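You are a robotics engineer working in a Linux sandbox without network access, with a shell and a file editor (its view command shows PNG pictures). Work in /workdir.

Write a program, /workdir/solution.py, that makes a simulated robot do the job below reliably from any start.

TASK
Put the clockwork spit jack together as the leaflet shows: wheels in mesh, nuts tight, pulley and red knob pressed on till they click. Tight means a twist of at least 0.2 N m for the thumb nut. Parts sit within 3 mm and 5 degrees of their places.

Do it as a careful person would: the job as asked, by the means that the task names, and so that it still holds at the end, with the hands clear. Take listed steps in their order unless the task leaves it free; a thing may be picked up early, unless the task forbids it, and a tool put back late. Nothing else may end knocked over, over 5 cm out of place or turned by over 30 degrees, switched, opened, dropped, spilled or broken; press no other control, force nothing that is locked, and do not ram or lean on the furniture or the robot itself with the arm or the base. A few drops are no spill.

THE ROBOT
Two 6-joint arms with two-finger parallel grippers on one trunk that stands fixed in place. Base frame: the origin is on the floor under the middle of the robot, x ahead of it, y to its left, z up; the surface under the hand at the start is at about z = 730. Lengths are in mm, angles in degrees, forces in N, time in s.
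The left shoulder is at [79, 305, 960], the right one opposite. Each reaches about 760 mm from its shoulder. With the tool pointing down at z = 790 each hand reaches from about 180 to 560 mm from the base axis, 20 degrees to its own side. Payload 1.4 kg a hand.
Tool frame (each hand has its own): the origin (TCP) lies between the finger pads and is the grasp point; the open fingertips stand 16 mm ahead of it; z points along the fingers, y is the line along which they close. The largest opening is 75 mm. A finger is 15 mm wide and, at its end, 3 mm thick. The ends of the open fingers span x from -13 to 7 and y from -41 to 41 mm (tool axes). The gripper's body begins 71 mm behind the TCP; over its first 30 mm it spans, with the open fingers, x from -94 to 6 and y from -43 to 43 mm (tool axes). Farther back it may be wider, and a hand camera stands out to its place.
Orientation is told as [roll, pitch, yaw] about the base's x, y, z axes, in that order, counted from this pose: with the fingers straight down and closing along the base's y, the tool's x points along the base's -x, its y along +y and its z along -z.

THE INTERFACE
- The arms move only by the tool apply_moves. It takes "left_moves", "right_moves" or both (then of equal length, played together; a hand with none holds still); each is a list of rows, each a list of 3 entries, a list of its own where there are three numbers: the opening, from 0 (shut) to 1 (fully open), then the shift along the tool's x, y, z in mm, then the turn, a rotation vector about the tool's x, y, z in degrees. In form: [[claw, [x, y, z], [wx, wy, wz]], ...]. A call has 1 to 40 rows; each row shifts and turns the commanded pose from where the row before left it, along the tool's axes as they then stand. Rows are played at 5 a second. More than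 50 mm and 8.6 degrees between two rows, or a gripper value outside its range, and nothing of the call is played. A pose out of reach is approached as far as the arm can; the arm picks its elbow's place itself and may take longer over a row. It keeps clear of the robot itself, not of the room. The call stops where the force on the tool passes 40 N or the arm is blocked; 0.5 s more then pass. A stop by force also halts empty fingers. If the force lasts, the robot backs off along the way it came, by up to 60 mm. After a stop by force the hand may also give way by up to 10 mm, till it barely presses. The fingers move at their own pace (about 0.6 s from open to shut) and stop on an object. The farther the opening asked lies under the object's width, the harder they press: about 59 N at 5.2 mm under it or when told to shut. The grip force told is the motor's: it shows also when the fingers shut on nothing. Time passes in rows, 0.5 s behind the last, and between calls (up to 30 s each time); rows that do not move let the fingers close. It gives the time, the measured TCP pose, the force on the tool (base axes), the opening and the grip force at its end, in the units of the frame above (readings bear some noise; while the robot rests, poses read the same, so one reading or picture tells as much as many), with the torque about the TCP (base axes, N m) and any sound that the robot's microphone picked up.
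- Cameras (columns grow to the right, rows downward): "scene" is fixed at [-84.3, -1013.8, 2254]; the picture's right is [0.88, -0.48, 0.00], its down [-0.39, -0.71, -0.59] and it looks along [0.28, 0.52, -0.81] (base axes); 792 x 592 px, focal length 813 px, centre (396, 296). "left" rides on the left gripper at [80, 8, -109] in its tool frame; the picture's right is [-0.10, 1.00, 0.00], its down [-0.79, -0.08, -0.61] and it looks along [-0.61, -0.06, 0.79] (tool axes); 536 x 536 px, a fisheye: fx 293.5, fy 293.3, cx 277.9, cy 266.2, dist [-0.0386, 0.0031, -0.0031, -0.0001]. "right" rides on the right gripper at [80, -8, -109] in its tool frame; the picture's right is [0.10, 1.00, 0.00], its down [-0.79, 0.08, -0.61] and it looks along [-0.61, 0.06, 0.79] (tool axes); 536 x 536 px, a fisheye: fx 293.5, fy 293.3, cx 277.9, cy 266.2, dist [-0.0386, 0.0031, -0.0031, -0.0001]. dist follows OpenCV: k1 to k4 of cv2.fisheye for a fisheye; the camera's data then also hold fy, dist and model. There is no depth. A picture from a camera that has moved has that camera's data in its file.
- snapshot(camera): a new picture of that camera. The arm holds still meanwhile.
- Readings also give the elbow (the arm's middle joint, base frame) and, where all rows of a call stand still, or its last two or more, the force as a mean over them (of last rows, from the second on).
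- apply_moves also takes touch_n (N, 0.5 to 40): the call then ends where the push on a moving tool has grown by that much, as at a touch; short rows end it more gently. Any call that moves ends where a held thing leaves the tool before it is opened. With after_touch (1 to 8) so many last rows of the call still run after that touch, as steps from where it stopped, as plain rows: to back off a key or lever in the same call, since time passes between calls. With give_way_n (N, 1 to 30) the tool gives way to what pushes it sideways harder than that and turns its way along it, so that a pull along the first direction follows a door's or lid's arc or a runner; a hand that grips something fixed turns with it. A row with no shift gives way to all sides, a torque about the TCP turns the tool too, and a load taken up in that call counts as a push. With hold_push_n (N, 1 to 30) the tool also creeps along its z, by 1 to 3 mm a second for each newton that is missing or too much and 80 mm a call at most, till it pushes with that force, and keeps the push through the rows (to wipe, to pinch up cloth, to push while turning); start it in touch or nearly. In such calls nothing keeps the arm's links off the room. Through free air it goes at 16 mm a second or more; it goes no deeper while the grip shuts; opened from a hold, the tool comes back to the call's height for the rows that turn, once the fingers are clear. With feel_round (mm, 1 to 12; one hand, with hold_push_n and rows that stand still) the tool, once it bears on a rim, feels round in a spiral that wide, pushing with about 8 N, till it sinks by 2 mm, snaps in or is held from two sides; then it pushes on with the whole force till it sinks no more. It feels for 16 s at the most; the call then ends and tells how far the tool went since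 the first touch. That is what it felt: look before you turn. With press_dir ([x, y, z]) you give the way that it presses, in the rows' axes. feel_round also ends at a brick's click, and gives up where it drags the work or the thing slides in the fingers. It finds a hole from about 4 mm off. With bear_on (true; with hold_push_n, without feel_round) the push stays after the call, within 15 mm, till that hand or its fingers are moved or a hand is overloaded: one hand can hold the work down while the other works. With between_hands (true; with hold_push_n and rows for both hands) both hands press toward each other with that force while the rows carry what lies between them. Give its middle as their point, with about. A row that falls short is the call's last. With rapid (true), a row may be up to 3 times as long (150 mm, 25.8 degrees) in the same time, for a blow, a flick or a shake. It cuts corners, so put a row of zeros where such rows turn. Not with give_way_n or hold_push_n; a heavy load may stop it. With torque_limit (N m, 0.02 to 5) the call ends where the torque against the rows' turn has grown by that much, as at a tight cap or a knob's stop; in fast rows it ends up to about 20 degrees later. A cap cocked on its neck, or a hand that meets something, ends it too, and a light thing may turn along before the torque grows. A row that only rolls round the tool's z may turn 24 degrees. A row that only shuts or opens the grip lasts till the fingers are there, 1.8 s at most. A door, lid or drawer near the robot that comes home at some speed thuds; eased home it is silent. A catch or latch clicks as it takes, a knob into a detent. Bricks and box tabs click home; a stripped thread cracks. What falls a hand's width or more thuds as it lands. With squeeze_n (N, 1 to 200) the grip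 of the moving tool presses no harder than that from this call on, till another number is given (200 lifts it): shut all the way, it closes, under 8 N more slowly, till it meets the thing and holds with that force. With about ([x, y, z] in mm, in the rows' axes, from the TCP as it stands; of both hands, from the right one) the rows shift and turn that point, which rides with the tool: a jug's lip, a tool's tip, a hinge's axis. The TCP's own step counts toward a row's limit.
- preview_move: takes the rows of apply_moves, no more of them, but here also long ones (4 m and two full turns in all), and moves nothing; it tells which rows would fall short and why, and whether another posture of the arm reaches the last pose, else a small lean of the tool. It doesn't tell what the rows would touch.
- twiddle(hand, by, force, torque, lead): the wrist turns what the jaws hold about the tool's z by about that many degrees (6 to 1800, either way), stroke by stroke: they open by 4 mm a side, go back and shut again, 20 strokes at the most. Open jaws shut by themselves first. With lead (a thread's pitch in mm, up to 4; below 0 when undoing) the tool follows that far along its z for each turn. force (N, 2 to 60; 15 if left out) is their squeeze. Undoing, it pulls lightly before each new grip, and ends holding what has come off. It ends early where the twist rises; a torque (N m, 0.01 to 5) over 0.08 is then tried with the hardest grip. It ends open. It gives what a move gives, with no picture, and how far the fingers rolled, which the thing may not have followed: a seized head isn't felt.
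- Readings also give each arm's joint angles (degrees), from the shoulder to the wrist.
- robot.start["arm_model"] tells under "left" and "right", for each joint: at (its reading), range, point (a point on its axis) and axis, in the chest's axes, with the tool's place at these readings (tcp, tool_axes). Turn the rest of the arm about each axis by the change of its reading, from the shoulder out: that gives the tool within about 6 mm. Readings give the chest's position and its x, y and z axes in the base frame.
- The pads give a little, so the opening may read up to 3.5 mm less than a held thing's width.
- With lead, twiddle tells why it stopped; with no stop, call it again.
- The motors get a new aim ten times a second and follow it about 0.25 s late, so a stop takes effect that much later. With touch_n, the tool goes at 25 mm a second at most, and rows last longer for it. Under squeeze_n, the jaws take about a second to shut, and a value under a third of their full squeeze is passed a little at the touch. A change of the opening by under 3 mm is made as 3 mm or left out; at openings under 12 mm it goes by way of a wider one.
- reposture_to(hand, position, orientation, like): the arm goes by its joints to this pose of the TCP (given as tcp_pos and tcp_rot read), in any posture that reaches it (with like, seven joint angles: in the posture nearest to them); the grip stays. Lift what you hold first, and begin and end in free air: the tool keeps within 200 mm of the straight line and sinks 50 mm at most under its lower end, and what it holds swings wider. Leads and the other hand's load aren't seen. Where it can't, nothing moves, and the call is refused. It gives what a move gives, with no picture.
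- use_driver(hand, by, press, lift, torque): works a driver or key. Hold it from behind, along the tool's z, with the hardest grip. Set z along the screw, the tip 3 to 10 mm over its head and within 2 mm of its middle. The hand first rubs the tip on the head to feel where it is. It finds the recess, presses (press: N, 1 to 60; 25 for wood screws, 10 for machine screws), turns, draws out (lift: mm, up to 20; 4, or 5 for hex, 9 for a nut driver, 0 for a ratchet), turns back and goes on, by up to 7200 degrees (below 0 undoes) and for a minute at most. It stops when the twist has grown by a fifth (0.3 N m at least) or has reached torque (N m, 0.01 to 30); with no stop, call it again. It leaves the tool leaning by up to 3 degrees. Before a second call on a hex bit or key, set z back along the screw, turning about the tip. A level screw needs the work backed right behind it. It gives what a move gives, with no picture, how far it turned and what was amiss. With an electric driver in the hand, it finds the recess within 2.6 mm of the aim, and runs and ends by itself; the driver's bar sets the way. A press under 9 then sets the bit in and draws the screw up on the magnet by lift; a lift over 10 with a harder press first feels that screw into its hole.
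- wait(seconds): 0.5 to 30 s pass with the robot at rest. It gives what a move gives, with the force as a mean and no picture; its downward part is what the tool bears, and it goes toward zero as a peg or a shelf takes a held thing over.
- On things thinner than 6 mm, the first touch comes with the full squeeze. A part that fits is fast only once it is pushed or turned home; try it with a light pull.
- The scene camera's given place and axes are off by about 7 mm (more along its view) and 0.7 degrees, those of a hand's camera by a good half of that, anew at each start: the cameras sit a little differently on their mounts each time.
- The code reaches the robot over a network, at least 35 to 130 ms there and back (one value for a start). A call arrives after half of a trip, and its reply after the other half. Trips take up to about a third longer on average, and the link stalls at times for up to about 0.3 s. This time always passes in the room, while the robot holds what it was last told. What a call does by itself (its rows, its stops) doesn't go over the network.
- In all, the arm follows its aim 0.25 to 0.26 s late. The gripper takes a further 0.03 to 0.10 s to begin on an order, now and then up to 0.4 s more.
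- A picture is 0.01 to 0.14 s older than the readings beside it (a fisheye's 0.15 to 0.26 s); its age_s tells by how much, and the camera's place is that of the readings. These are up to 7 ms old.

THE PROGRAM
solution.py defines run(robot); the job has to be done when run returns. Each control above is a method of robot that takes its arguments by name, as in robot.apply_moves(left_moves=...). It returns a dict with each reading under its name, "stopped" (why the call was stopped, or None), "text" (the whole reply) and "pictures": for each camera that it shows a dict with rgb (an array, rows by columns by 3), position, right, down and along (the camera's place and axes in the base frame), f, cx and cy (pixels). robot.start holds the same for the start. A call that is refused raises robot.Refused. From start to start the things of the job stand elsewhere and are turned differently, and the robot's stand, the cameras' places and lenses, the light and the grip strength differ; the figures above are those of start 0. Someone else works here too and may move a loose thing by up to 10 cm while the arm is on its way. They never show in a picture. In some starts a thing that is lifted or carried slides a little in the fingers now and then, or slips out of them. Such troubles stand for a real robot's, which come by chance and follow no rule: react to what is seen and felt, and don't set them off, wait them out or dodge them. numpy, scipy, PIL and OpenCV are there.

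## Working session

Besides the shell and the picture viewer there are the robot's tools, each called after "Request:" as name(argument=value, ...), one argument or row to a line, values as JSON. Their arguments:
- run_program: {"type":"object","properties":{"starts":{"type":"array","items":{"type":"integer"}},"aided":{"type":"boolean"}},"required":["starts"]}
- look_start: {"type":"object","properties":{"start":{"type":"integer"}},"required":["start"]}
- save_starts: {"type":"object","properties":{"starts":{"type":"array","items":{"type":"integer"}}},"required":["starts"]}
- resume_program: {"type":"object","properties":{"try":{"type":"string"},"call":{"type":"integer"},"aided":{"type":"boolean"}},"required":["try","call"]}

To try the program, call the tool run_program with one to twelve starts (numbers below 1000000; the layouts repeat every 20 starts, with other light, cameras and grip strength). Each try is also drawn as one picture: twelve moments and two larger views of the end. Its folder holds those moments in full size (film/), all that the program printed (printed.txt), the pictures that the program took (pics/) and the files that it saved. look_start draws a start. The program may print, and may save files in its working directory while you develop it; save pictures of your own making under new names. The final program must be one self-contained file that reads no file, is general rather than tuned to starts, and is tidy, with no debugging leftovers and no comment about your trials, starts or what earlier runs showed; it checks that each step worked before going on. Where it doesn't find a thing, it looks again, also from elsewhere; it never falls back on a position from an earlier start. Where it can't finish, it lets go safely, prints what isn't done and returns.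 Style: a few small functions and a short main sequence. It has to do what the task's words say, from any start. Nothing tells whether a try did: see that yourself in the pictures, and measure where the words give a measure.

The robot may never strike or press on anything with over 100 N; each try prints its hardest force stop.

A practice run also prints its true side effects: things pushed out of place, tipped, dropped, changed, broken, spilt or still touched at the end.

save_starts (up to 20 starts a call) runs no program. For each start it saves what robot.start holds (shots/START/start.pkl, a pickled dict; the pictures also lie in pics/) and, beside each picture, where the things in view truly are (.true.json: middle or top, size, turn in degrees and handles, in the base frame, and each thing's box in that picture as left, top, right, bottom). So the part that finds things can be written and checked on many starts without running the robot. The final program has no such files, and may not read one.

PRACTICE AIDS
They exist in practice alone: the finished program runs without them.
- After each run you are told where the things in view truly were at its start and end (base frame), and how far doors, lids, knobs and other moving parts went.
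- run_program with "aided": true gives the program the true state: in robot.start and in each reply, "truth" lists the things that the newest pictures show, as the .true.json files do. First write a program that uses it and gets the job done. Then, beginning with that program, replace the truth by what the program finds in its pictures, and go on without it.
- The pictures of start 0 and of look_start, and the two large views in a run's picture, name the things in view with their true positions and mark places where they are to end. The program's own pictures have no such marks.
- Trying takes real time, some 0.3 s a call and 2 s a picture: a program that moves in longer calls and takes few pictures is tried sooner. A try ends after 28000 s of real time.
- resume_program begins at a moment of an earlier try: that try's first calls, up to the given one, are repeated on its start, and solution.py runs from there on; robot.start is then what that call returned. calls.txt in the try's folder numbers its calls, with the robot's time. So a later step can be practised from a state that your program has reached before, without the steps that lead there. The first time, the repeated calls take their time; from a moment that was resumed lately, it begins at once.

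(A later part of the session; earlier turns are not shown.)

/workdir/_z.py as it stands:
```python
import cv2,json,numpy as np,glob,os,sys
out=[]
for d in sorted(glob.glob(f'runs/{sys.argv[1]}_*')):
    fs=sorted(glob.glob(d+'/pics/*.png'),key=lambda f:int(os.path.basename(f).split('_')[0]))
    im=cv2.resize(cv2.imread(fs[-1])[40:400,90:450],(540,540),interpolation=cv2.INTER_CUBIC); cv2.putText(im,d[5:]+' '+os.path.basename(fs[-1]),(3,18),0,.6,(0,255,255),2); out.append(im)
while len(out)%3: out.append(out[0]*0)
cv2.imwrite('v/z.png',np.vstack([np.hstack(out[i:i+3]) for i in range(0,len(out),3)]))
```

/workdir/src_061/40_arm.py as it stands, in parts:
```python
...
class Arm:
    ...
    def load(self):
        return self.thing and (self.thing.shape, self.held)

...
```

View /workdir/v/z.png

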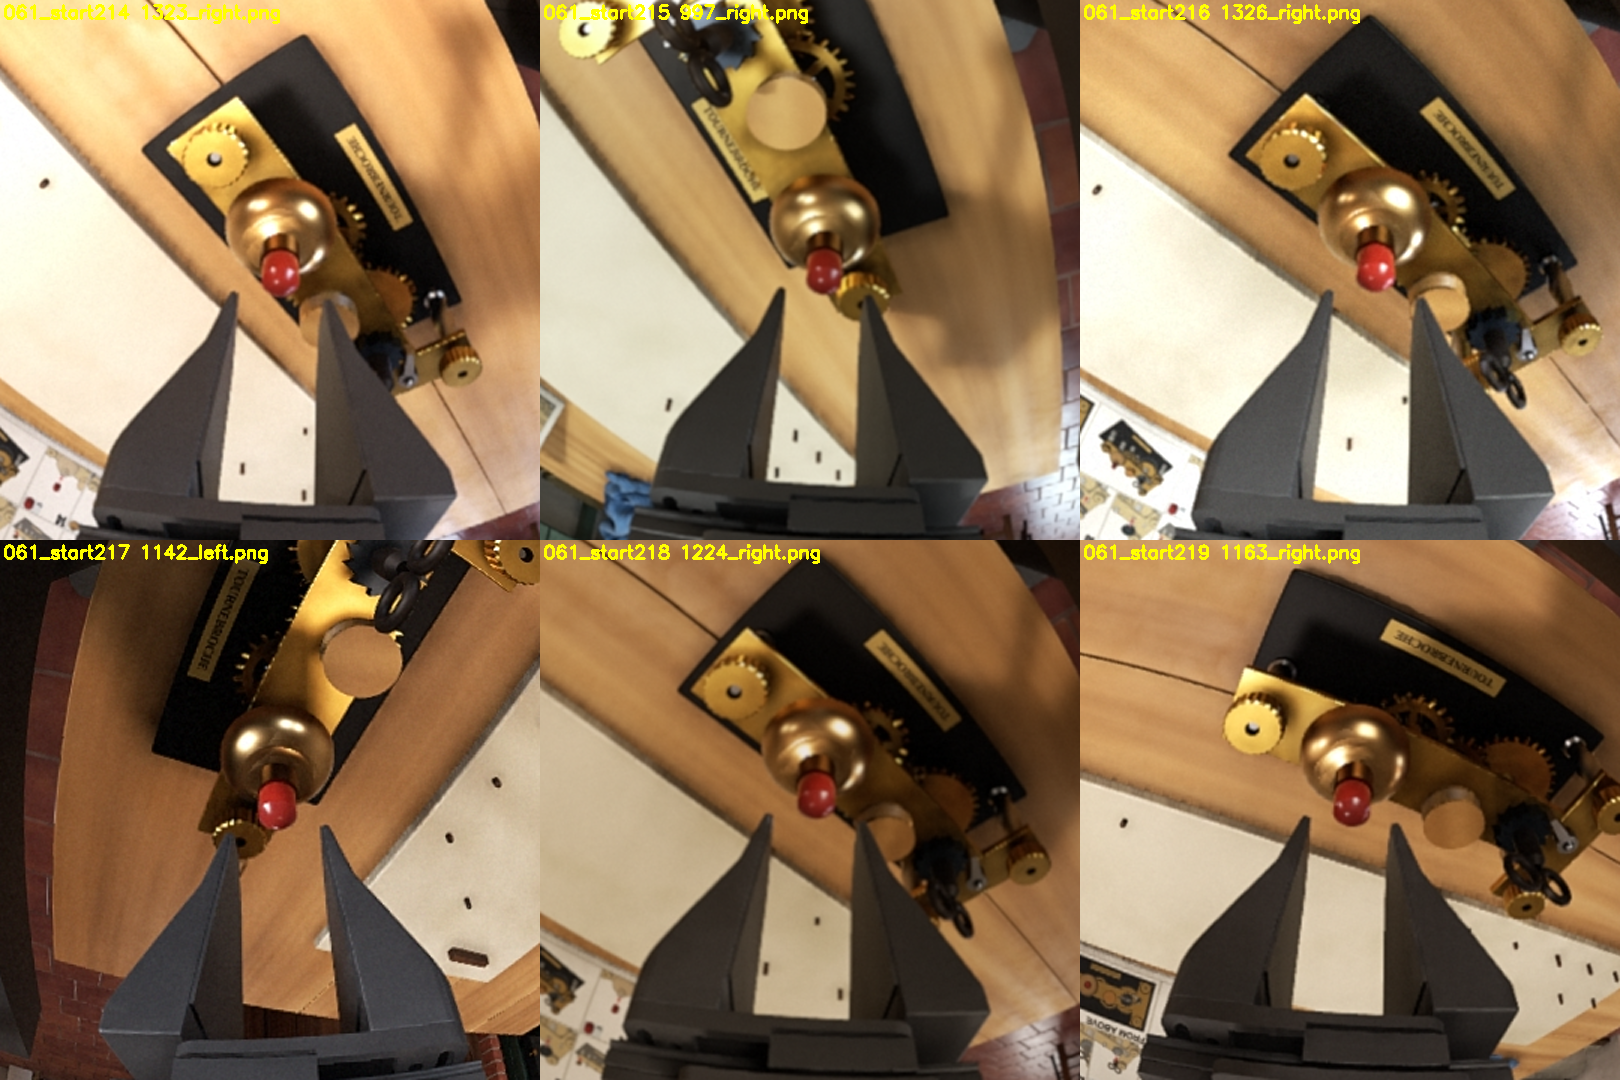

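Request:
run_program(
  starts=[200,201,202,203,230,231],
)

```text
start 200: the program ran to its end; ended at 1267 s after 478 calls; force stops 0; side effects: none; picture: runs/062_start200/film.png
truly, at the start (base frame, mm): jack frame middle [506.0, -123.0, 790.0], turned -90.0 degrees; spring barrel middle [534.0, 59.0, 769.0], turned 95.0 degrees; large wheel middle [504.0, 150.0, 777.0], turned 170.0 degrees; small wheel middle [356.0, 267.0, 757.0], turned 138.0 degrees; fan fly middle [454.0, 313.0, 769.0], turned -59.0 degrees; steel pillar middle [509.0, 269.0, 770.0], turned 65.0 degrees; steel pillar middle [563.0, 271.0, 770.0], turned -155.0 degrees; steel pillar middle [336.0, 195.0, 737.0], turned -91.0 degrees; brass bridge middle [534.0, -449.0, 776.0], turned -90.0 degrees; ratchet middle [365.0, 27.0, 745.0], turned -48.0 degrees; steel pawl middle [442.0, 158.0, 746.0], turned -13.0 degrees; winding key middle [413.0, -364.0, 763.0], turned -173.0 degrees; bronze bell middle [466.0, -293.0, 757.0], turned -90.0 degrees; thumb nut middle [378.0, -236.0, 749.0], turned -47.0 degrees; thumb nut middle [384.0, -552.0, 749.0], turned -147.0 degrees; thumb nut middle [394.0, -105.0, 749.0], turned 161.0 degrees
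truly, at the end (base frame, mm): jack frame middle [288.0, 30.0, 778.0], turned -90.0 degrees; spring barrel middle [288.0, 83.0, 771.0], turned 26.0 degrees; large wheel middle [297.0, 43.0, 779.0], turned 112.0 degrees; small wheel middle [314.0, 346.0, 757.0], turned -82.0 degrees; fan fly middle [454.0, 313.0, 769.0], turned -59.0 degrees; steel pillar middle [509.0, 269.0, 770.0], turned 65.0 degrees; steel pillar middle [563.0, 271.0, 770.0], turned -155.0 degrees; steel pillar middle [336.0, 195.0, 737.0], turned -91.0 degrees; brass bridge middle [534.0, -449.0, 776.0], turned -90.0 degrees; ratchet middle [426.0, -494.0, 746.0], turned 32.0 degrees; steel pawl middle [442.0, 158.0, 746.0], turned -13.0 degrees; winding key middle [413.0, -364.0, 763.0], turned -173.0 degrees; bronze bell middle [466.0, -293.0, 757.0], turned -90.0 degrees; thumb nut middle [378.0, -236.0, 749.0], turned -47.0 degrees; thumb nut middle [384.0, -552.0, 749.0], turned -147.0 degrees; thumb nut middle [394.0, -105.0, 749.0], turned 161.0 degrees
Trying again, as no grasp brings the small wheel to its place.
Trying again, as no grasp brings the small wheel to its place.
Trying again, as no grasp brings the small wheel to its place.
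Trying again, as no grasp brings the small wheel to its place.
Trying again, as no grasp brings the small wheel to its place.
Trying again, as no grasp brings the small wheel to its place.
Trying again, as no grasp brings the small wheel to its place.
Not done, as no grasp brings the small wheel to its place: small wheel, fly, pillar, pillar, pillar, bridge, thumb nut, thumb nut, thumb nut, ratchet, pawl, key, pulley, bell, red knob

start 201: the program ran to its end; ended at 2109 s after 1023 calls; force stops 0; side effects: none; picture: runs/062_start201/film.png
truly, at the start (base frame, mm): jack frame middle [576.0, 194.0, 790.0], turned 87.0 degrees; spring barrel middle [570.0, 363.0, 769.0], turned -173.0 degrees; large wheel middle [474.0, 625.0, 766.0], turned -105.0 degrees; small wheel middle [618.0, 475.0, 769.0], turned 92.0 degrees; fan fly middle [427.0, 269.0, 769.0], turned 142.0 degrees; steel pillar middle [382.0, 573.0, 737.0], turned -90.0 degrees; steel pillar middle [408.0, 533.0, 758.0], turned 79.0 degrees; steel pillar middle [499.0, 444.0, 770.0], turned 3.0 degrees; brass bridge middle [584.0, -149.0, 776.0], turned -90.0 degrees; ratchet middle [546.0, 549.0, 746.0], turned 139.0 degrees; steel pawl middle [470.0, 118.0, 746.0], turned 179.0 degrees; winding key middle [496.0, -19.0, 763.0], turned 46.0 degrees; bronze bell middle [440.0, 180.0, 757.0], turned -22.0 degrees; thumb nut middle [497.0, -110.0, 749.0], turned -172.0 degrees; thumb nut middle [423.0, -106.0, 749.0], turned 66.0 degrees; thumb nut middle [430.0, 78.0, 749.0], turned 178.0 degrees
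truly, at the end (base frame, mm): jack frame middle [312.0, -11.0, 778.0], turned -90.0 degrees; spring barrel middle [312.0, 42.0, 771.0], turned 153.0 degrees; large wheel middle [320.0, 2.0, 779.0], turned 177.0 degrees; small wheel middle [305.0, -29.0, 770.0], turned -42.0 degrees; fan fly middle [317.0, -58.0, 771.0], turned 113.0 degrees; steel pillar middle [312.0, -101.0, 771.0], turned -37.0 degrees; brass bridge middle [312.0, -12.0, 821.0], turned -89.0 degrees; ratchet middle [311.0, 42.0, 808.0], turned 1.0 degrees; steel pawl middle [299.0, 62.0, 808.0], turned -116.0 degrees; winding key middle [312.0, 42.0, 834.0], turned 90.0 degrees; bronze bell middle [312.0, -55.0, 823.0], turned -70.0 degrees; thumb nut middle [312.0, -101.0, 811.0], turned 147.0 degrees; thumb nut middle [271.0, 77.0, 811.0], turned 67.0 degrees; thumb nut middle [351.0, 77.0, 811.0], turned 177.0 degrees; boxwood pulley middle [320.0, 2.0, 812.0], turned 82.0 degrees; bell knob middle [312.0, -55.0, 846.0], turned 16.0 degrees

start 202: the program ran to its end; ended at 2736 s after 1245 calls; force stops 0; side effects: none; picture: runs/062_start202/film.png
truly, at the start (base frame, mm): jack frame middle [556.0, 27.0, 790.0], turned -90.0 degrees; spring barrel middle [616.0, 216.0, 769.0], turned -46.0 degrees; large wheel middle [519.0, 297.0, 777.0], turned -90.0 degrees; small wheel middle [420.0, 345.0, 769.0], turned -72.0 degrees; fan fly middle [461.0, 243.0, 769.0], turned -71.0 degrees; steel pillar middle [456.0, 93.0, 770.0], turned -90.0 degrees; steel pillar middle [609.0, 309.0, 770.0], turned -137.0 degrees; steel pillar middle [385.0, 248.0, 737.0], turned 93.0 degrees; brass bridge middle [584.0, -299.0, 776.0], turned -90.0 degrees; ratchet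 middle [422.0, 462.0, 746.0], turned 139.0 degrees; steel pawl middle [426.0, 61.0, 746.0], turned 9.0 degrees; winding key middle [467.0, -297.0, 763.0], turned -143.0 degrees; bronze bell middle [516.0, -143.0, 757.0], turned -90.0 degrees; thumb nut middle [407.0, 1.0, 740.0], turned 162.0 degrees; thumb nut middle [411.0, -421.0, 740.0], turned 48.0 degrees; thumb nut middle [444.0, -196.0, 751.0], turned 160.0 degrees
truly, at the end (base frame, mm): jack frame middle [294.0, -2.0, 778.0], turned -89.0 degrees; spring barrel middle [294.0, 51.0, 771.0], turned -126.0 degrees; large wheel middle [304.0, 12.0, 779.0], turned -174.0 degrees; small wheel middle [288.0, -20.0, 770.0], turned 167.0 degrees; steel pillar middle [333.0, 87.0, 771.0], turned -106.0 degrees; steel pillar middle [295.0, -91.0, 771.0], turned 132.0 degrees; steel pillar middle [253.0, 86.0, 771.0], turned -39.0 degrees; brass bridge middle [295.0, -3.0, 821.0], turned -89.0 degrees; ratchet middle [294.0, 52.0, 808.0], turned 91.0 degrees; steel pawl middle [283.0, 71.0, 808.0], turned -113.0 degrees; winding key middle [294.0, 51.0, 834.0], turned -89.0 degrees; bronze bell middle [295.0, -46.0, 823.0], turned -80.0 degrees; thumb nut middle [333.0, 87.0, 811.0], turned 73.0 degrees; thumb nut middle [296.0, -92.0, 811.0], turned 27.0 degrees; thumb nut middle [253.0, 86.0, 811.0], turned 90.0 degrees; boxwood pulley middle [304.0, 12.0, 812.0], turned -179.0 degrees
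Trying again, as the pillar isn't where it was.
Trying again, as the pillar has slipped out of the fingers.
Trying again, as the thumb nut has slipped out of the fingers.
Trying again, as the bell has slipped out of the fingers.

start 203: the program ran to its end; ended at 2746 s after 1273 calls; force stops 0; side effects: none; picture: runs/062_start203/film.png
truly, at the start (base frame, mm): jack frame middle [506.0, -23.0, 790.0], turned -90.0 degrees; spring barrel middle [519.0, 151.0, 769.0], turned 139.0 degrees; large wheel middle [443.0, 257.0, 777.0], turned -45.0 degrees; small wheel middle [444.0, 337.0, 769.0], turned -180.0 degrees; fan fly middle [542.0, 409.0, 769.0], turned -144.0 degrees; steel pillar middle [519.0, 352.0, 770.0], turned -171.0 degrees; steel pillar middle [563.0, 225.0, 770.0], turned 158.0 degrees; steel pillar middle [326.0, 278.0, 737.0], turned -88.0 degrees; brass bridge middle [534.0, -349.0, 776.0], turned -90.0 degrees; ratchet middle [356.0, 337.0, 741.0], turned -74.0 degrees; steel pawl middle [385.0, 407.0, 746.0], turned -30.0 degrees; winding key middle [379.0, -233.0, 763.0], turned -82.0 degrees; bronze bell middle [389.0, -47.0, 757.0], turned 131.0 degrees; thumb nut middle [455.0, -371.0, 749.0], turned -10.0 degrees; thumb nut middle [380.0, 52.0, 749.0], turned 75.0 degrees; thumb nut middle [453.0, -499.0, 737.0], turned -103.0 degrees
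truly, at the end (base frame, mm): jack frame middle [292.0, -10.0, 778.0], turned -90.0 degrees; spring barrel middle [291.0, 43.0, 771.0], turned 79.0 degrees; large wheel middle [301.0, 3.0, 779.0], turned -106.0 degrees; small wheel middle [285.0, -28.0, 770.0], turned 55.0 degrees; steel pillar middle [292.0, -99.0, 771.0], turned 80.0 degrees; steel pillar middle [331.0, 79.0, 771.0], turned 140.0 degrees; steel pillar middle [251.0, 78.0, 771.0], turned 57.0 degrees; brass bridge middle [292.0, -10.0, 821.0], turned -90.0 degrees; ratchet middle [292.0, 43.0, 808.0], turned 90.0 degrees; steel pawl middle [281.0, 63.0, 808.0], turned -113.0 degrees; winding key middle [292.0, 43.0, 834.0], turned -89.0 degrees; bronze bell middle [292.0, -53.0, 823.0], turned 143.0 degrees; thumb nut middle [251.0, 78.0, 811.0], turned 8.0 degrees; thumb nut middle [331.0, 78.0, 811.0], turned 71.0 degrees; thumb nut middle [292.0, -100.0, 811.0], turned -82.0 degrees; boxwood pulley middle [301.0, 3.0, 812.0], turned 4.0 degrees
Trying again, as the thumb nut has slipped out of the fingers.
Trying again, as the ratchet isn't where it was.

start 230: the program ran to its end; ended at 2615 s after 1141 calls; force stops 0; side effects: none; picture: runs/062_start230/film.png
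truly, at the start (base frame, mm): jack frame middle [556.0, -84.0, 790.0], turned -90.0 degrees; spring barrel middle [618.0, 103.0, 769.0], turned 108.0 degrees; large wheel middle [603.0, 209.0, 777.0], turned 12.0 degrees; small wheel middle [432.0, 259.0, 769.0], turned -34.0 degrees; fan fly middle [576.0, 363.0, 758.0], turned -75.0 degrees; steel pillar middle [528.0, 207.0, 770.0], turned 39.0 degrees; steel pillar middle [480.0, 104.0, 770.0], turned -1.0 degrees; steel pillar middle [488.0, 189.0, 770.0], turned 127.0 degrees; brass bridge middle [584.0, -410.0, 776.0], turned -90.0 degrees; ratchet middle [413.0, 100.0, 743.0], turned 35.0 degrees; steel pawl middle [414.0, -109.0, 743.0], turned -176.0 degrees; winding key middle [406.0, -301.0, 751.0], turned 147.0 degrees; bronze bell middle [454.0, 16.0, 757.0], turned -159.0 degrees; thumb nut middle [409.0, -426.0, 740.0], turned 95.0 degrees; thumb nut middle [499.0, -292.0, 749.0], turned -124.0 degrees; thumb nut middle [462.0, -461.0, 749.0], turned -5.0 degrees
truly, at the end (base frame, mm): jack frame middle [295.0, 6.0, 778.0], turned -89.0 degrees; spring barrel middle [295.0, 59.0, 771.0], turned 29.0 degrees; large wheel middle [304.0, 19.0, 779.0], turned 24.0 degrees; small wheel middle [289.0, -12.0, 770.0], turned -156.0 degrees; fan fly middle [301.0, -40.0, 771.0], turned -164.0 degrees; steel pillar middle [297.0, -84.0, 771.0], turned -11.0 degrees; steel pillar middle [333.0, 95.0, 771.0], turned -15.0 degrees; steel pillar middle [254.0, 93.0, 771.0], turned 80.0 degrees; brass bridge middle [296.0, 6.0, 821.0], turned -89.0 degrees; ratchet middle [294.0, 59.0, 808.0], turned -178.0 degrees; steel pawl middle [283.0, 80.0, 808.0], turned -115.0 degrees; winding key middle [294.0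, 59.0, 834.0], turned -89.0 degrees; bronze bell middle [296.0, -37.0, 823.0], turned -179.0 degrees; thumb nut middle [254.0, 94.0, 811.0], turned -138.0 degrees; thumb nut middle [334.0, 95.0, 811.0], turned -146.0 degrees; thumb nut middle [297.0, -84.0, 811.0], turned 31.0 degrees
Trying again, as the large wheel isn't where it was.
Trying again, as the large wheel isn't where it was.

start 231: the program ran to its end; ended at 2215 s after 997 calls; force stops 0; side effects: none; picture: runs/062_start231/film.png
truly, at the start (base frame, mm): jack frame middle [606.0, -73.0, 790.0], turned -90.0 degrees; spring barrel middle [589.0, 105.0, 769.0], turned -90.0 degrees; large wheel middle [544.0, 202.0, 777.0], turned -15.0 degrees; small wheel middle [671.0, 207.0, 769.0], turned -152.0 degrees; fan fly middle [642.0, 321.0, 769.0], turned 132.0 degrees; steel pillar middle [482.0, -120.0, 770.0], turned -23.0 degrees; steel pillar middle [521.0, 66.0, 770.0], turned -125.0 degrees; steel pillar middle [455.0, 67.0, 758.0], turned 74.0 degrees; brass bridge middle [634.0, -399.0, 776.0], turned -90.0 degrees; ratchet middle [519.0, 339.0, 746.0], turned -88.0 degrees; steel pawl middle [458.0, 117.0, 734.0], turned -81.0 degrees; winding key middle [438.0, -487.0, 736.0], turned -88.0 degrees; bronze bell middle [566.0, -243.0, 757.0], turned -90.0 degrees; thumb nut middle [497.0, 12.0, 749.0], turned 90.0 degrees; thumb nut middle [482.0, -61.0, 749.0], turned 180.0 degrees; thumb nut middle [499.0, -384.0, 749.0], turned -144.0 degrees
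truly, at the end (base frame, mm): jack frame middle [312.0, 4.0, 778.0], turned -89.0 degrees; spring barrel middle [312.0, 56.0, 771.0], turned 180.0 degrees; large wheel middle [321.0, 17.0, 779.0], turned -65.0 degrees; small wheel middle [305.0, -15.0, 770.0], turned 92.0 degrees; fan fly middle [318.0, -43.0, 771.0], turned 31.0 degrees; steel pillar middle [313.0, -86.0, 771.0], turned 47.0 degrees; steel pillar middle [271.0, 91.0, 771.0], turned 134.0 degrees; steel pillar middle [351.0, 92.0, 771.0], turned 70.0 degrees; brass bridge middle [312.0, 3.0, 821.0], turned -89.0 degrees; ratchet middle [312.0, 57.0, 808.0], turned -178.0 degrees; steel pawl middle [299.0, 76.0, 808.0], turned -115.0 degrees; winding key middle [312.0, 56.0, 834.0], turned 91.0 degrees; bronze bell middle [313.0, -41.0, 823.0], turned -10.0 degrees; thumb nut middle [351.0, 92.0, 811.0], turned 97.0 degrees; thumb nut middle [271.0, 91.0, 811.0], turned 176.0 degrees; thumb nut middle [313.0, -86.0, 811.0], turned -106.0 degrees
```

```bash
cd /workdir; python3 _z.py 062; cp v/z.png v/z2.png; cat > _y.py <<'E'
import cv2,json,numpy as np,glob,os
fs=sorted(glob.glob('runs/062_start200/pics/*.png'),key=lambda f:int(os.path.basename(f).split('_')[0]))
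print([os.path.basename(f)[:-4] for f in fs[-62:]])
out=[]
for f in fs[-52:-28]:
    im=cv2.resize(cv2.imread(f)[40:400,90:450],(300,300)); cv2.putText(im,os.path.basename(f),(3,14),0,.5,(0,255,255),1); out.append(im)
cv2.imwrite('v/z.png',np.vstack([np.hstack(out[i:i+6]) for i in range(0,24,6)]))
E
python3 _y.py
```

```text
['272_left', '275_left', '278_left', '281_left', '285_left', '288_left', '291_left', '294_left', '301_right', '304_right', '307_right', '311_right', '319_left', '322_left', '325_left', '329_left', '336_right', '346_right', '351_right', '360_right', '366_right', '374_right', '380_left', '388_left', '392_left', '406_left', '410_left', '415_left', '419_left', '430_left', '433_left', '436_left', '439_left', '442_left', '445_left', '449_left', '452_left', '455_left', '458_left', '461_left', '464_left', '467_left', '471_left', '474_left', '477_left', '480_left', '483_left', '486_left', '490_left', '493_left', '496_left', '499_left', '502_left', '505_left', '508_left', '512_left', '515_left', '518_left', '521_left', '524_left', '527_left', '530_left']
```

View /workdir/v/z2.png

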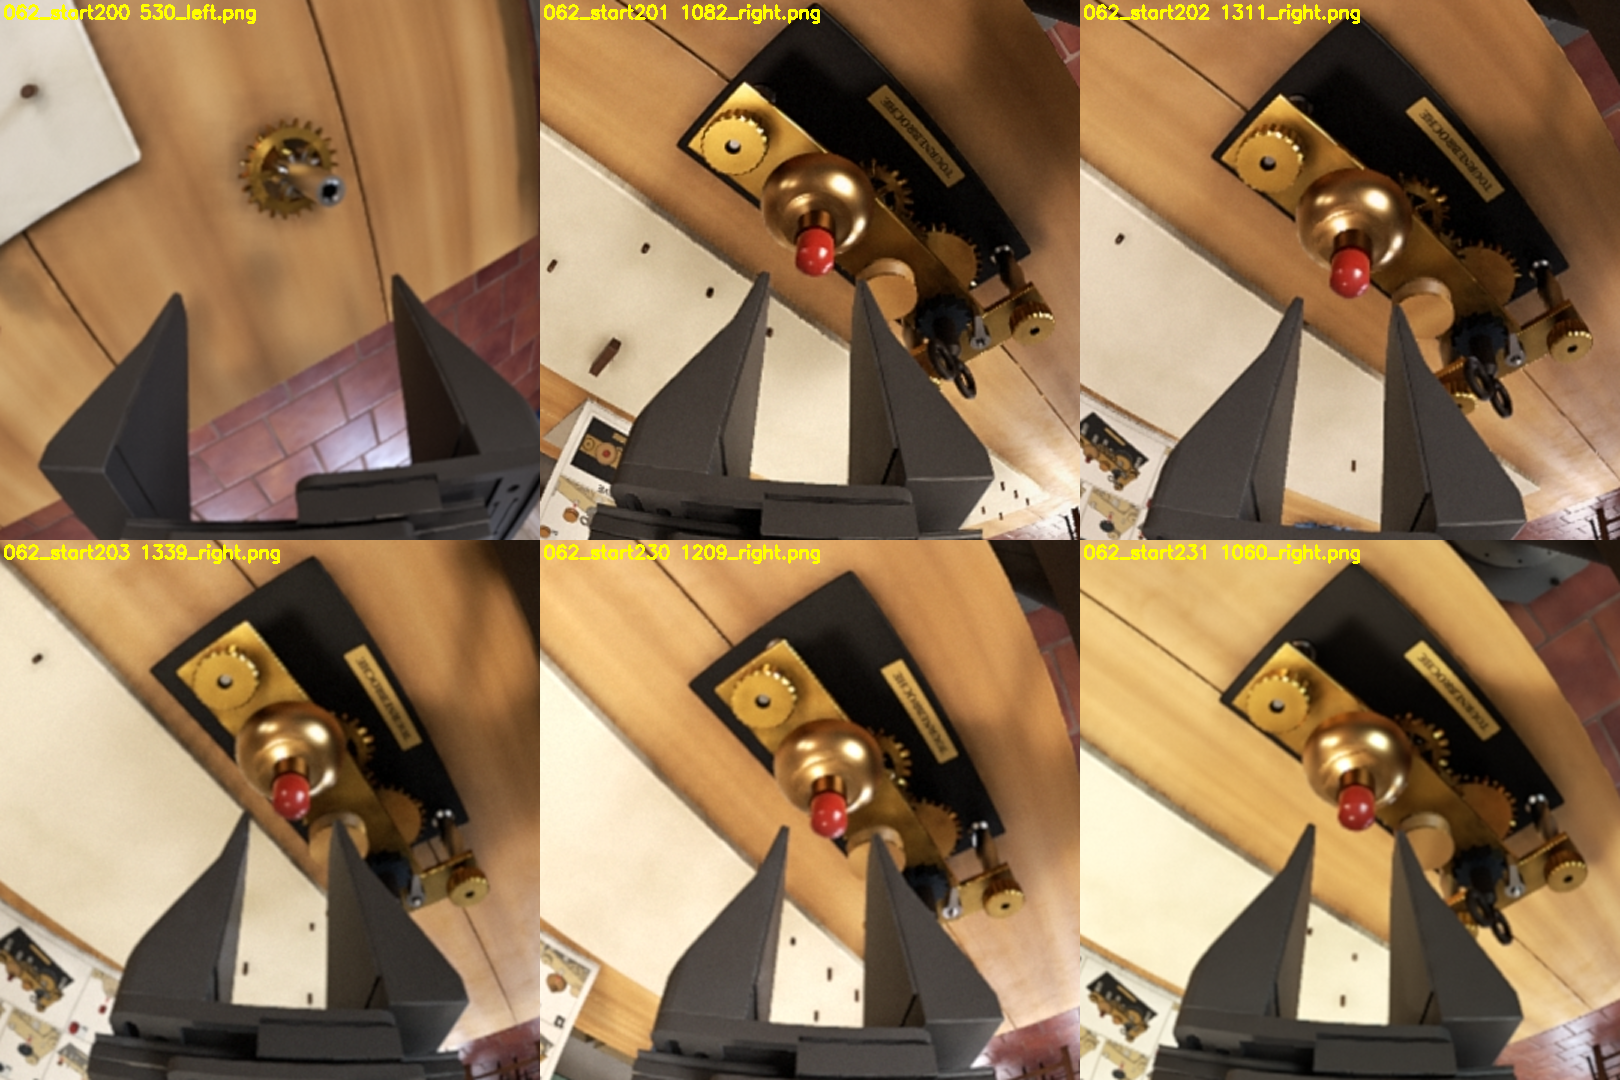

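View /workdir/v/z.png

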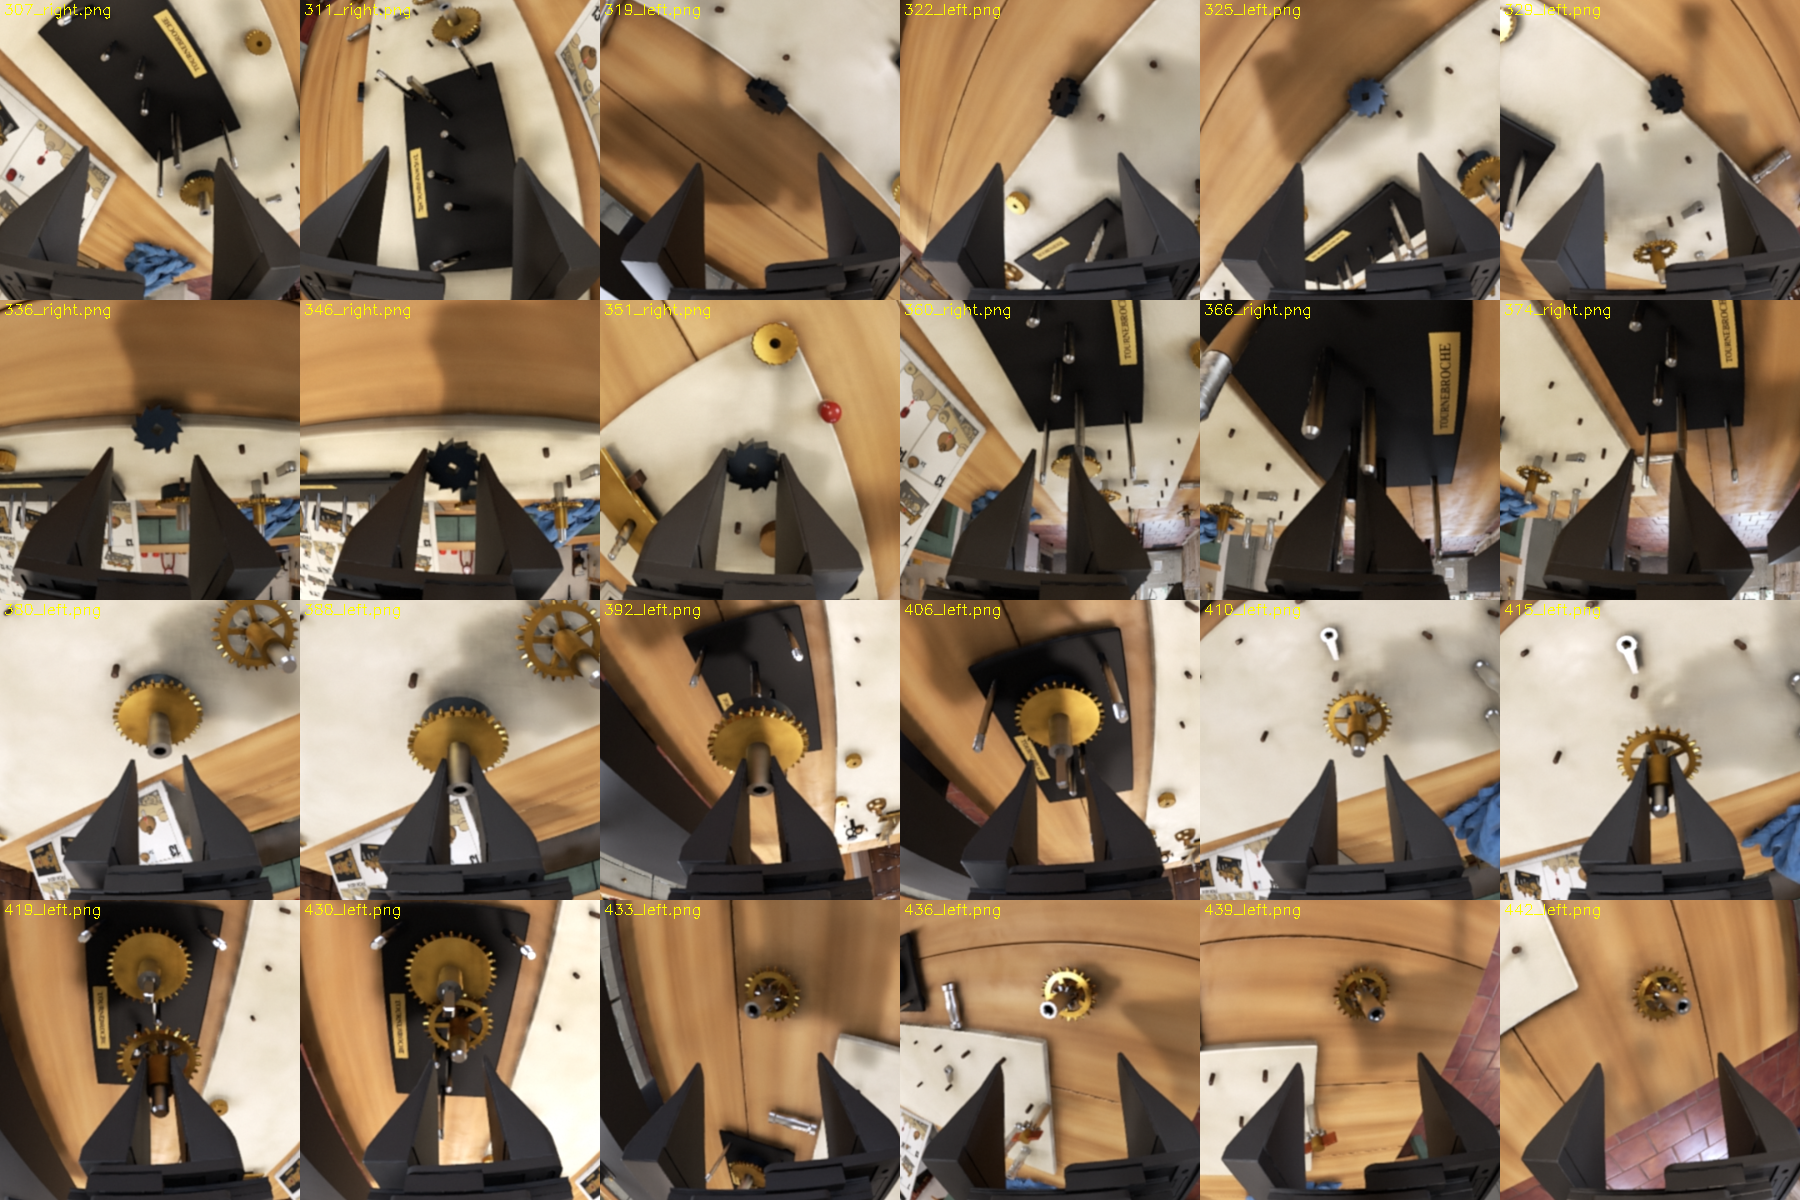

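```bash
cd /workdir; grep -n "^SMALL_WHEEL" -A2 src/25_models.py; cat > _y.py <<'E'
import cv2,json,numpy as np,glob,os
fs=sorted(glob.glob('runs/062_start200/pics/*.png'),key=lambda f:int(os.path.basename(f).split('_')[0]))
out=[]
for f in fs:
    n=int(os.path.basename(f).split('_')[0])
    if n>436 or 'scene' in f: continue
    j=json.load(open(f[:-3]+'json')); p=np.array([335,306,757.])-j['position']; v=np.array([p@j['right'],p@j['down'],p@j['along']])
    th=np.arctan2(np.hypot(*v[:2]),v[2]); u=np.array([j['cx'],j['cy']])+293.5*th*v[:2]/np.hypot(*v[:2]); d=np.linalg.norm(p)
    if th<0.75 and d<480 and u[1]<370:
        s=int(293*190/d); im=cv2.resize(cv2.getRectSubPix(cv2.imread(f),(s,s),tuple(map(float,u))),(300,300),interpolation=cv2.INTER_CUBIC)
        cv2.putText(im,os.path.basename(f),(3,14),0,.5,(0,255,255),1); out.append(im)
print(len(out)); out=out[:24]
while len(out)%6: out.append(out[0]*0)
cv2.imwrite('v/z.png',np.vstack([np.hstack(out[i:i+6]) for i in range(0,len(out),6)]))
E
python3 _y.py; ls runs/062_start200/film; ls -d runs/*_start{0,20,40,60,80} 2>/dev/null | tail
```

```text
45:SMALL_WHEEL = Shape(lathe([6.3, 0, 6.3, 34], STEEL), unseen(lathe([10.5, 26, 10.5, 32], STEEL)), *wheel(15, 19.3, 24, 34, 38),
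46-                    lathe([7.8, 38, 7.8, 55], BRASS))
47-FLY = Shape(lathe([6.2, 0, 6.2, 43], STEEL), unseen(lathe([10.5, 33, 10.5, 40], STEEL)), lathe([6.2, 43, 6.2, 55], BRASS),
15
00_0s.png
01_48s.png
02_93s.png
03_132s.png
04_199s.png
05_298s.png
06_392s.png
07_553s.png
08_776s.png
09_965s.png
10_1137s.png
11_1267s.png
runs/026_start0
runs/031_start0
runs/032_start0
runs/033_start0
runs/042_start0
runs/047_start20
runs/049_start40
runs/052_start60
runs/053_start60
runs/055_start80
```

View /workdir/v/z.png

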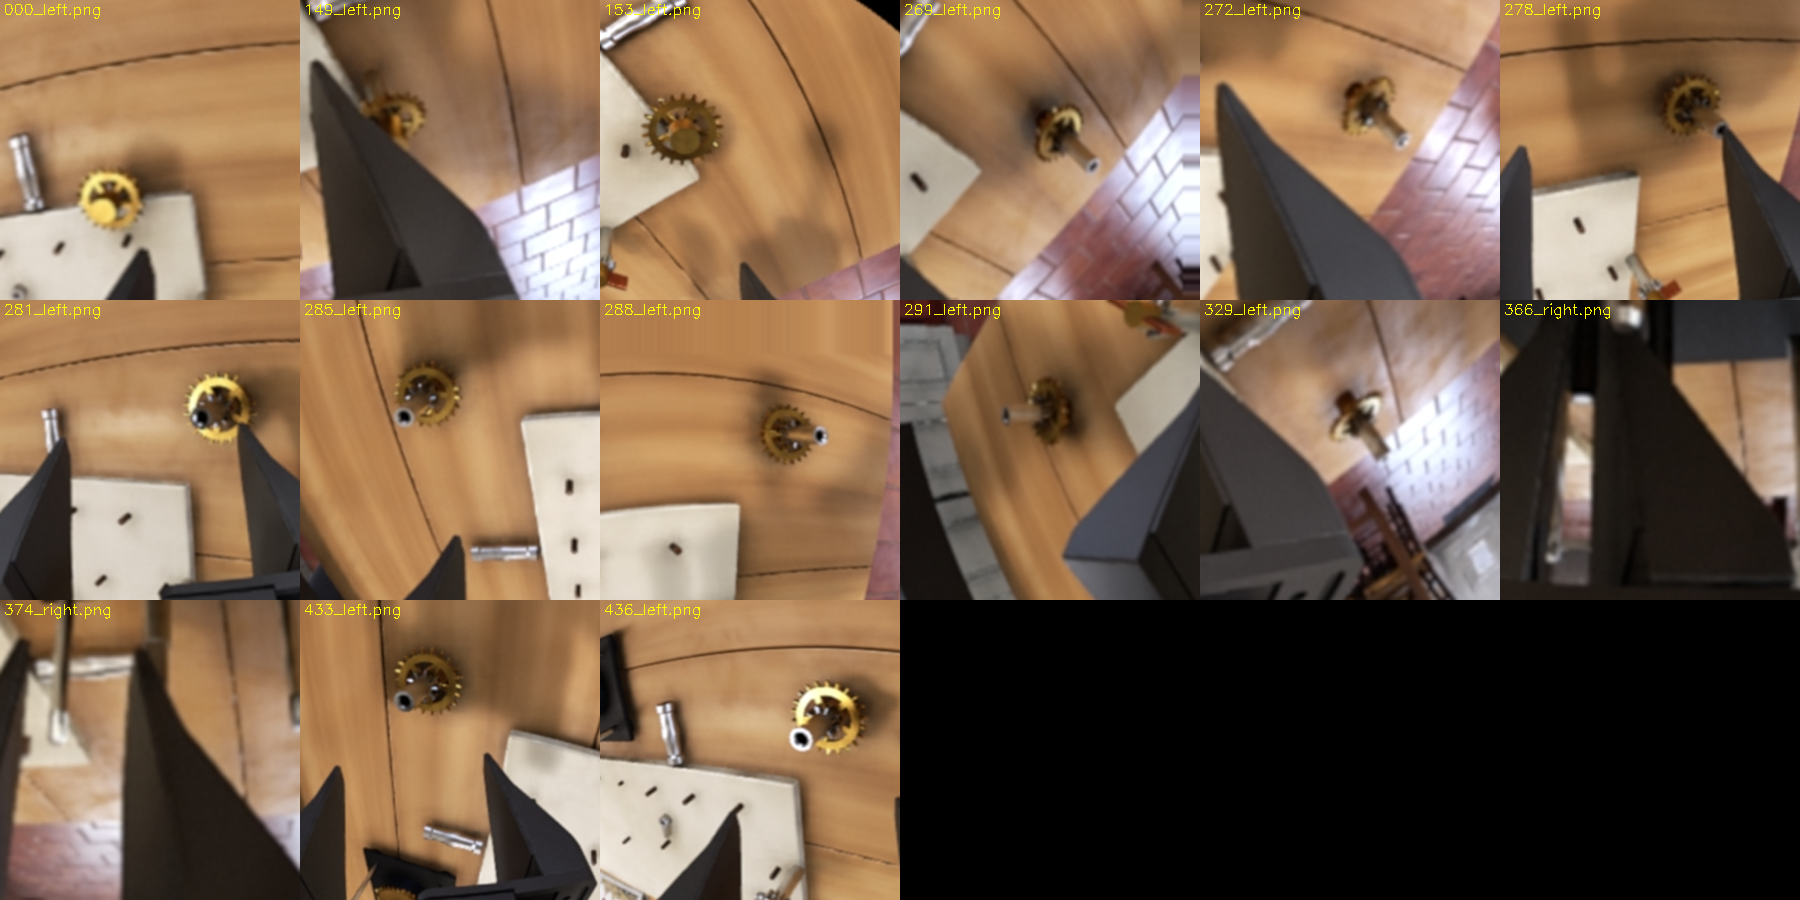

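```bash
cd /workdir; cat > _y.py <<'E'
import json,numpy as np,glob,os
fs=sorted(glob.glob('runs/062_start200/pics/*.json'),key=lambda f:int(os.path.basename(f).split('_')[0]))
for f in fs:
    b=os.path.basename(f); n=int(b.split('_')[0])
    if 140<=n<=272 and 'scene' not in b and 'true' not in b:
        j=json.load(open(f)); s=1 if 'left' in b else -1
        C=np.array([[-0.1*s,1,0],[-0.79,-0.08*s,-0.61],[-0.61,-0.06*s,0.79]]); R=np.array([j['right'],j['down'],j['along']]).T@C
        tip=j['position']+R@(np.array([0,0,16])-[80,8*s,-109]); print(b[:-5],np.round(j['position']),'tip',tip.round(),'d',round(np.linalg.norm(tip-[356,267,785])))
E
python3 _y.py; grep -n "BRASS\b" src/57_find* | head -3
```

```text
143_left [492. 228. 957.] tip [564. 117. 889.] d 277
146_left [411. 221. 953.] tip [436. 100. 871.] d 205
149_left [326.  22. 958.] tip [391. 104. 852.] d 180
153_left [326. 206. 955.] tip [392. 291. 853.] d 80
157_left [412. 408. 953.] tip [438. 289. 868.] d 119
160_left [492. 404. 955.] tip [541. 307. 853.] d 202
164_left [527. 201. 960.] tip [550. 324. 880.] d 224
173_right [195. -90. 953.] tip [ 269. -122.  828.] d 401
176_right [ 278. -294.  956.] tip [ 302. -209.  837.] d 482
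179_right [ 412. -293.  954.] tip [ 404. -193.  844.] d 467
183_right [330. -89. 954.] tip [ 402. -166.  850.] d 440
186_right [ 533. -102.  956.] tip [ 556. -163.  823.] d 476
190_right [ 488. -291.  959.] tip [ 532. -195.  854.] d 499
194_right [ 534. -271.  954.] tip [ 548. -375.  849.] d 673
197_right [ 490. -474.  958.] tip [ 526. -377.  851.] d 670
200_right [ 409. -478.  959.] tip [ 402. -380.  847.] d 652
203_right [ 331. -272.  952.] tip [ 409. -333.  841.] d 605
207_right [ 203. -274.  955.] tip [ 280. -341.  847.] d 616
210_right [ 280. -477.  957.] tip [ 297. -388.  839.] d 660
213_right [ 202. -458.  956.] tip [ 265. -546.  855.] d 821
218_right [ 278. -661.  956.] tip [ 222. -615.  826.] d 893
221_right [ 412. -659.  956.] tip [ 395. -609.  817.] d 877
225_right [ 334. -453.  955.] tip [ 406. -532.  852.] d 803
230_right [ 568. -452.  957.] tip [ 549. -474.  812.] d 767
233_right [ 454. -641.  965.] tip [ 523. -561.  861.] d 849
240_left [ 192. -158.  962.] tip [ 239. -111.  829.] d 398
243_left [280.  43. 954.] tip [282. -61. 848.] d 342
246_left [411.  40. 954.] tip [381. -59. 848.] d 333
249_left [ 300. -126.  961.] tip [388. -71. 854.] d 347
253_left [466. -91. 960.] tip [ 440. -104.  815.] d 381
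256_left [492.  42. 959.] tip [504. -83. 881.] d 392
259_left [492.  56. 956.] tip [551. 131. 842.] d 244
262_left [491. 220. 958.] tip [526. 119. 856.] d 237
265_left [412. 220. 955.] tip [395. 118. 849.] d 166
269_left [326.  22. 956.] tip [403.  88. 848.] d 195
272_left [196.  22. 957.] tip [275.  78. 844.] d 214
```

```bash
cd /workdir; cmp solution.py solution_061.txt && cmp solution.py runs/062_start231/solution.py && echo same; grep -nE "say\(|snap\(|open\(|pickle|truth|traceback" solution.py; python3 lint.py; sed -n 1,22p solution.py; tail -22 solution.py
```

```text
same
lines 2173 longest [140, 140, 140, 140, 140] over 140: 0 longest fn [(21, 'play'), (24, 'tap_in'), (25, 'get_bearings'), (27, 'calibrate'), (27, 'route'), (30, 'screw_down')]
"""Puts the clockwork spit jack together.

The hand cameras and the arms are calibrated on the jack's frame and the mat, and the parts are found by matching models of them to the
pictures. The frame is carried within reach of both hands. Then each part in the leaflet's order is taken up, measured in the fingers, felt
onto its peg, made fast and looked at. Lengths are in mm, angles in degrees, and poses are 4 x 4 matrices.
"""
from collections import namedtuple
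from contextlib import suppress
from copy import copy
from functools import cache, cached_property, lru_cache
from itertools import product

import cv2
import numpy as np
from numpy.lib.stride_tricks import sliding_window_view
from scipy.spatial.transform import Rotation


# ---------------------------------------------------------------- geometry

UP = np.array([0.0, 0.0, 1.0])

                raise
            print(f"Trying again, as {trouble}.")


def run(robot):
    bench, to_do = Bench(robot), list(SEATS)
    try:
        get_bearings(bench)
        persist(bench, bring_frame)
        while to_do:
            if to_do[0].kind is pawl:
                persist(bench, stand_key_up)
            persist(bench, fill, to_do[0])
            to_do.pop(0)
    except Exception as trouble:
        print(f"Not done, as {trouble}:", ", ".join(seat.kind.name for seat in to_do))
        for arm in bench.arms:
            with suppress(Stuck, robot.Refused):
                unload(bench, arm)
    for arm in bench.arms:
        with suppress(Stuck, robot.Refused):
            bench.park(arm)
```

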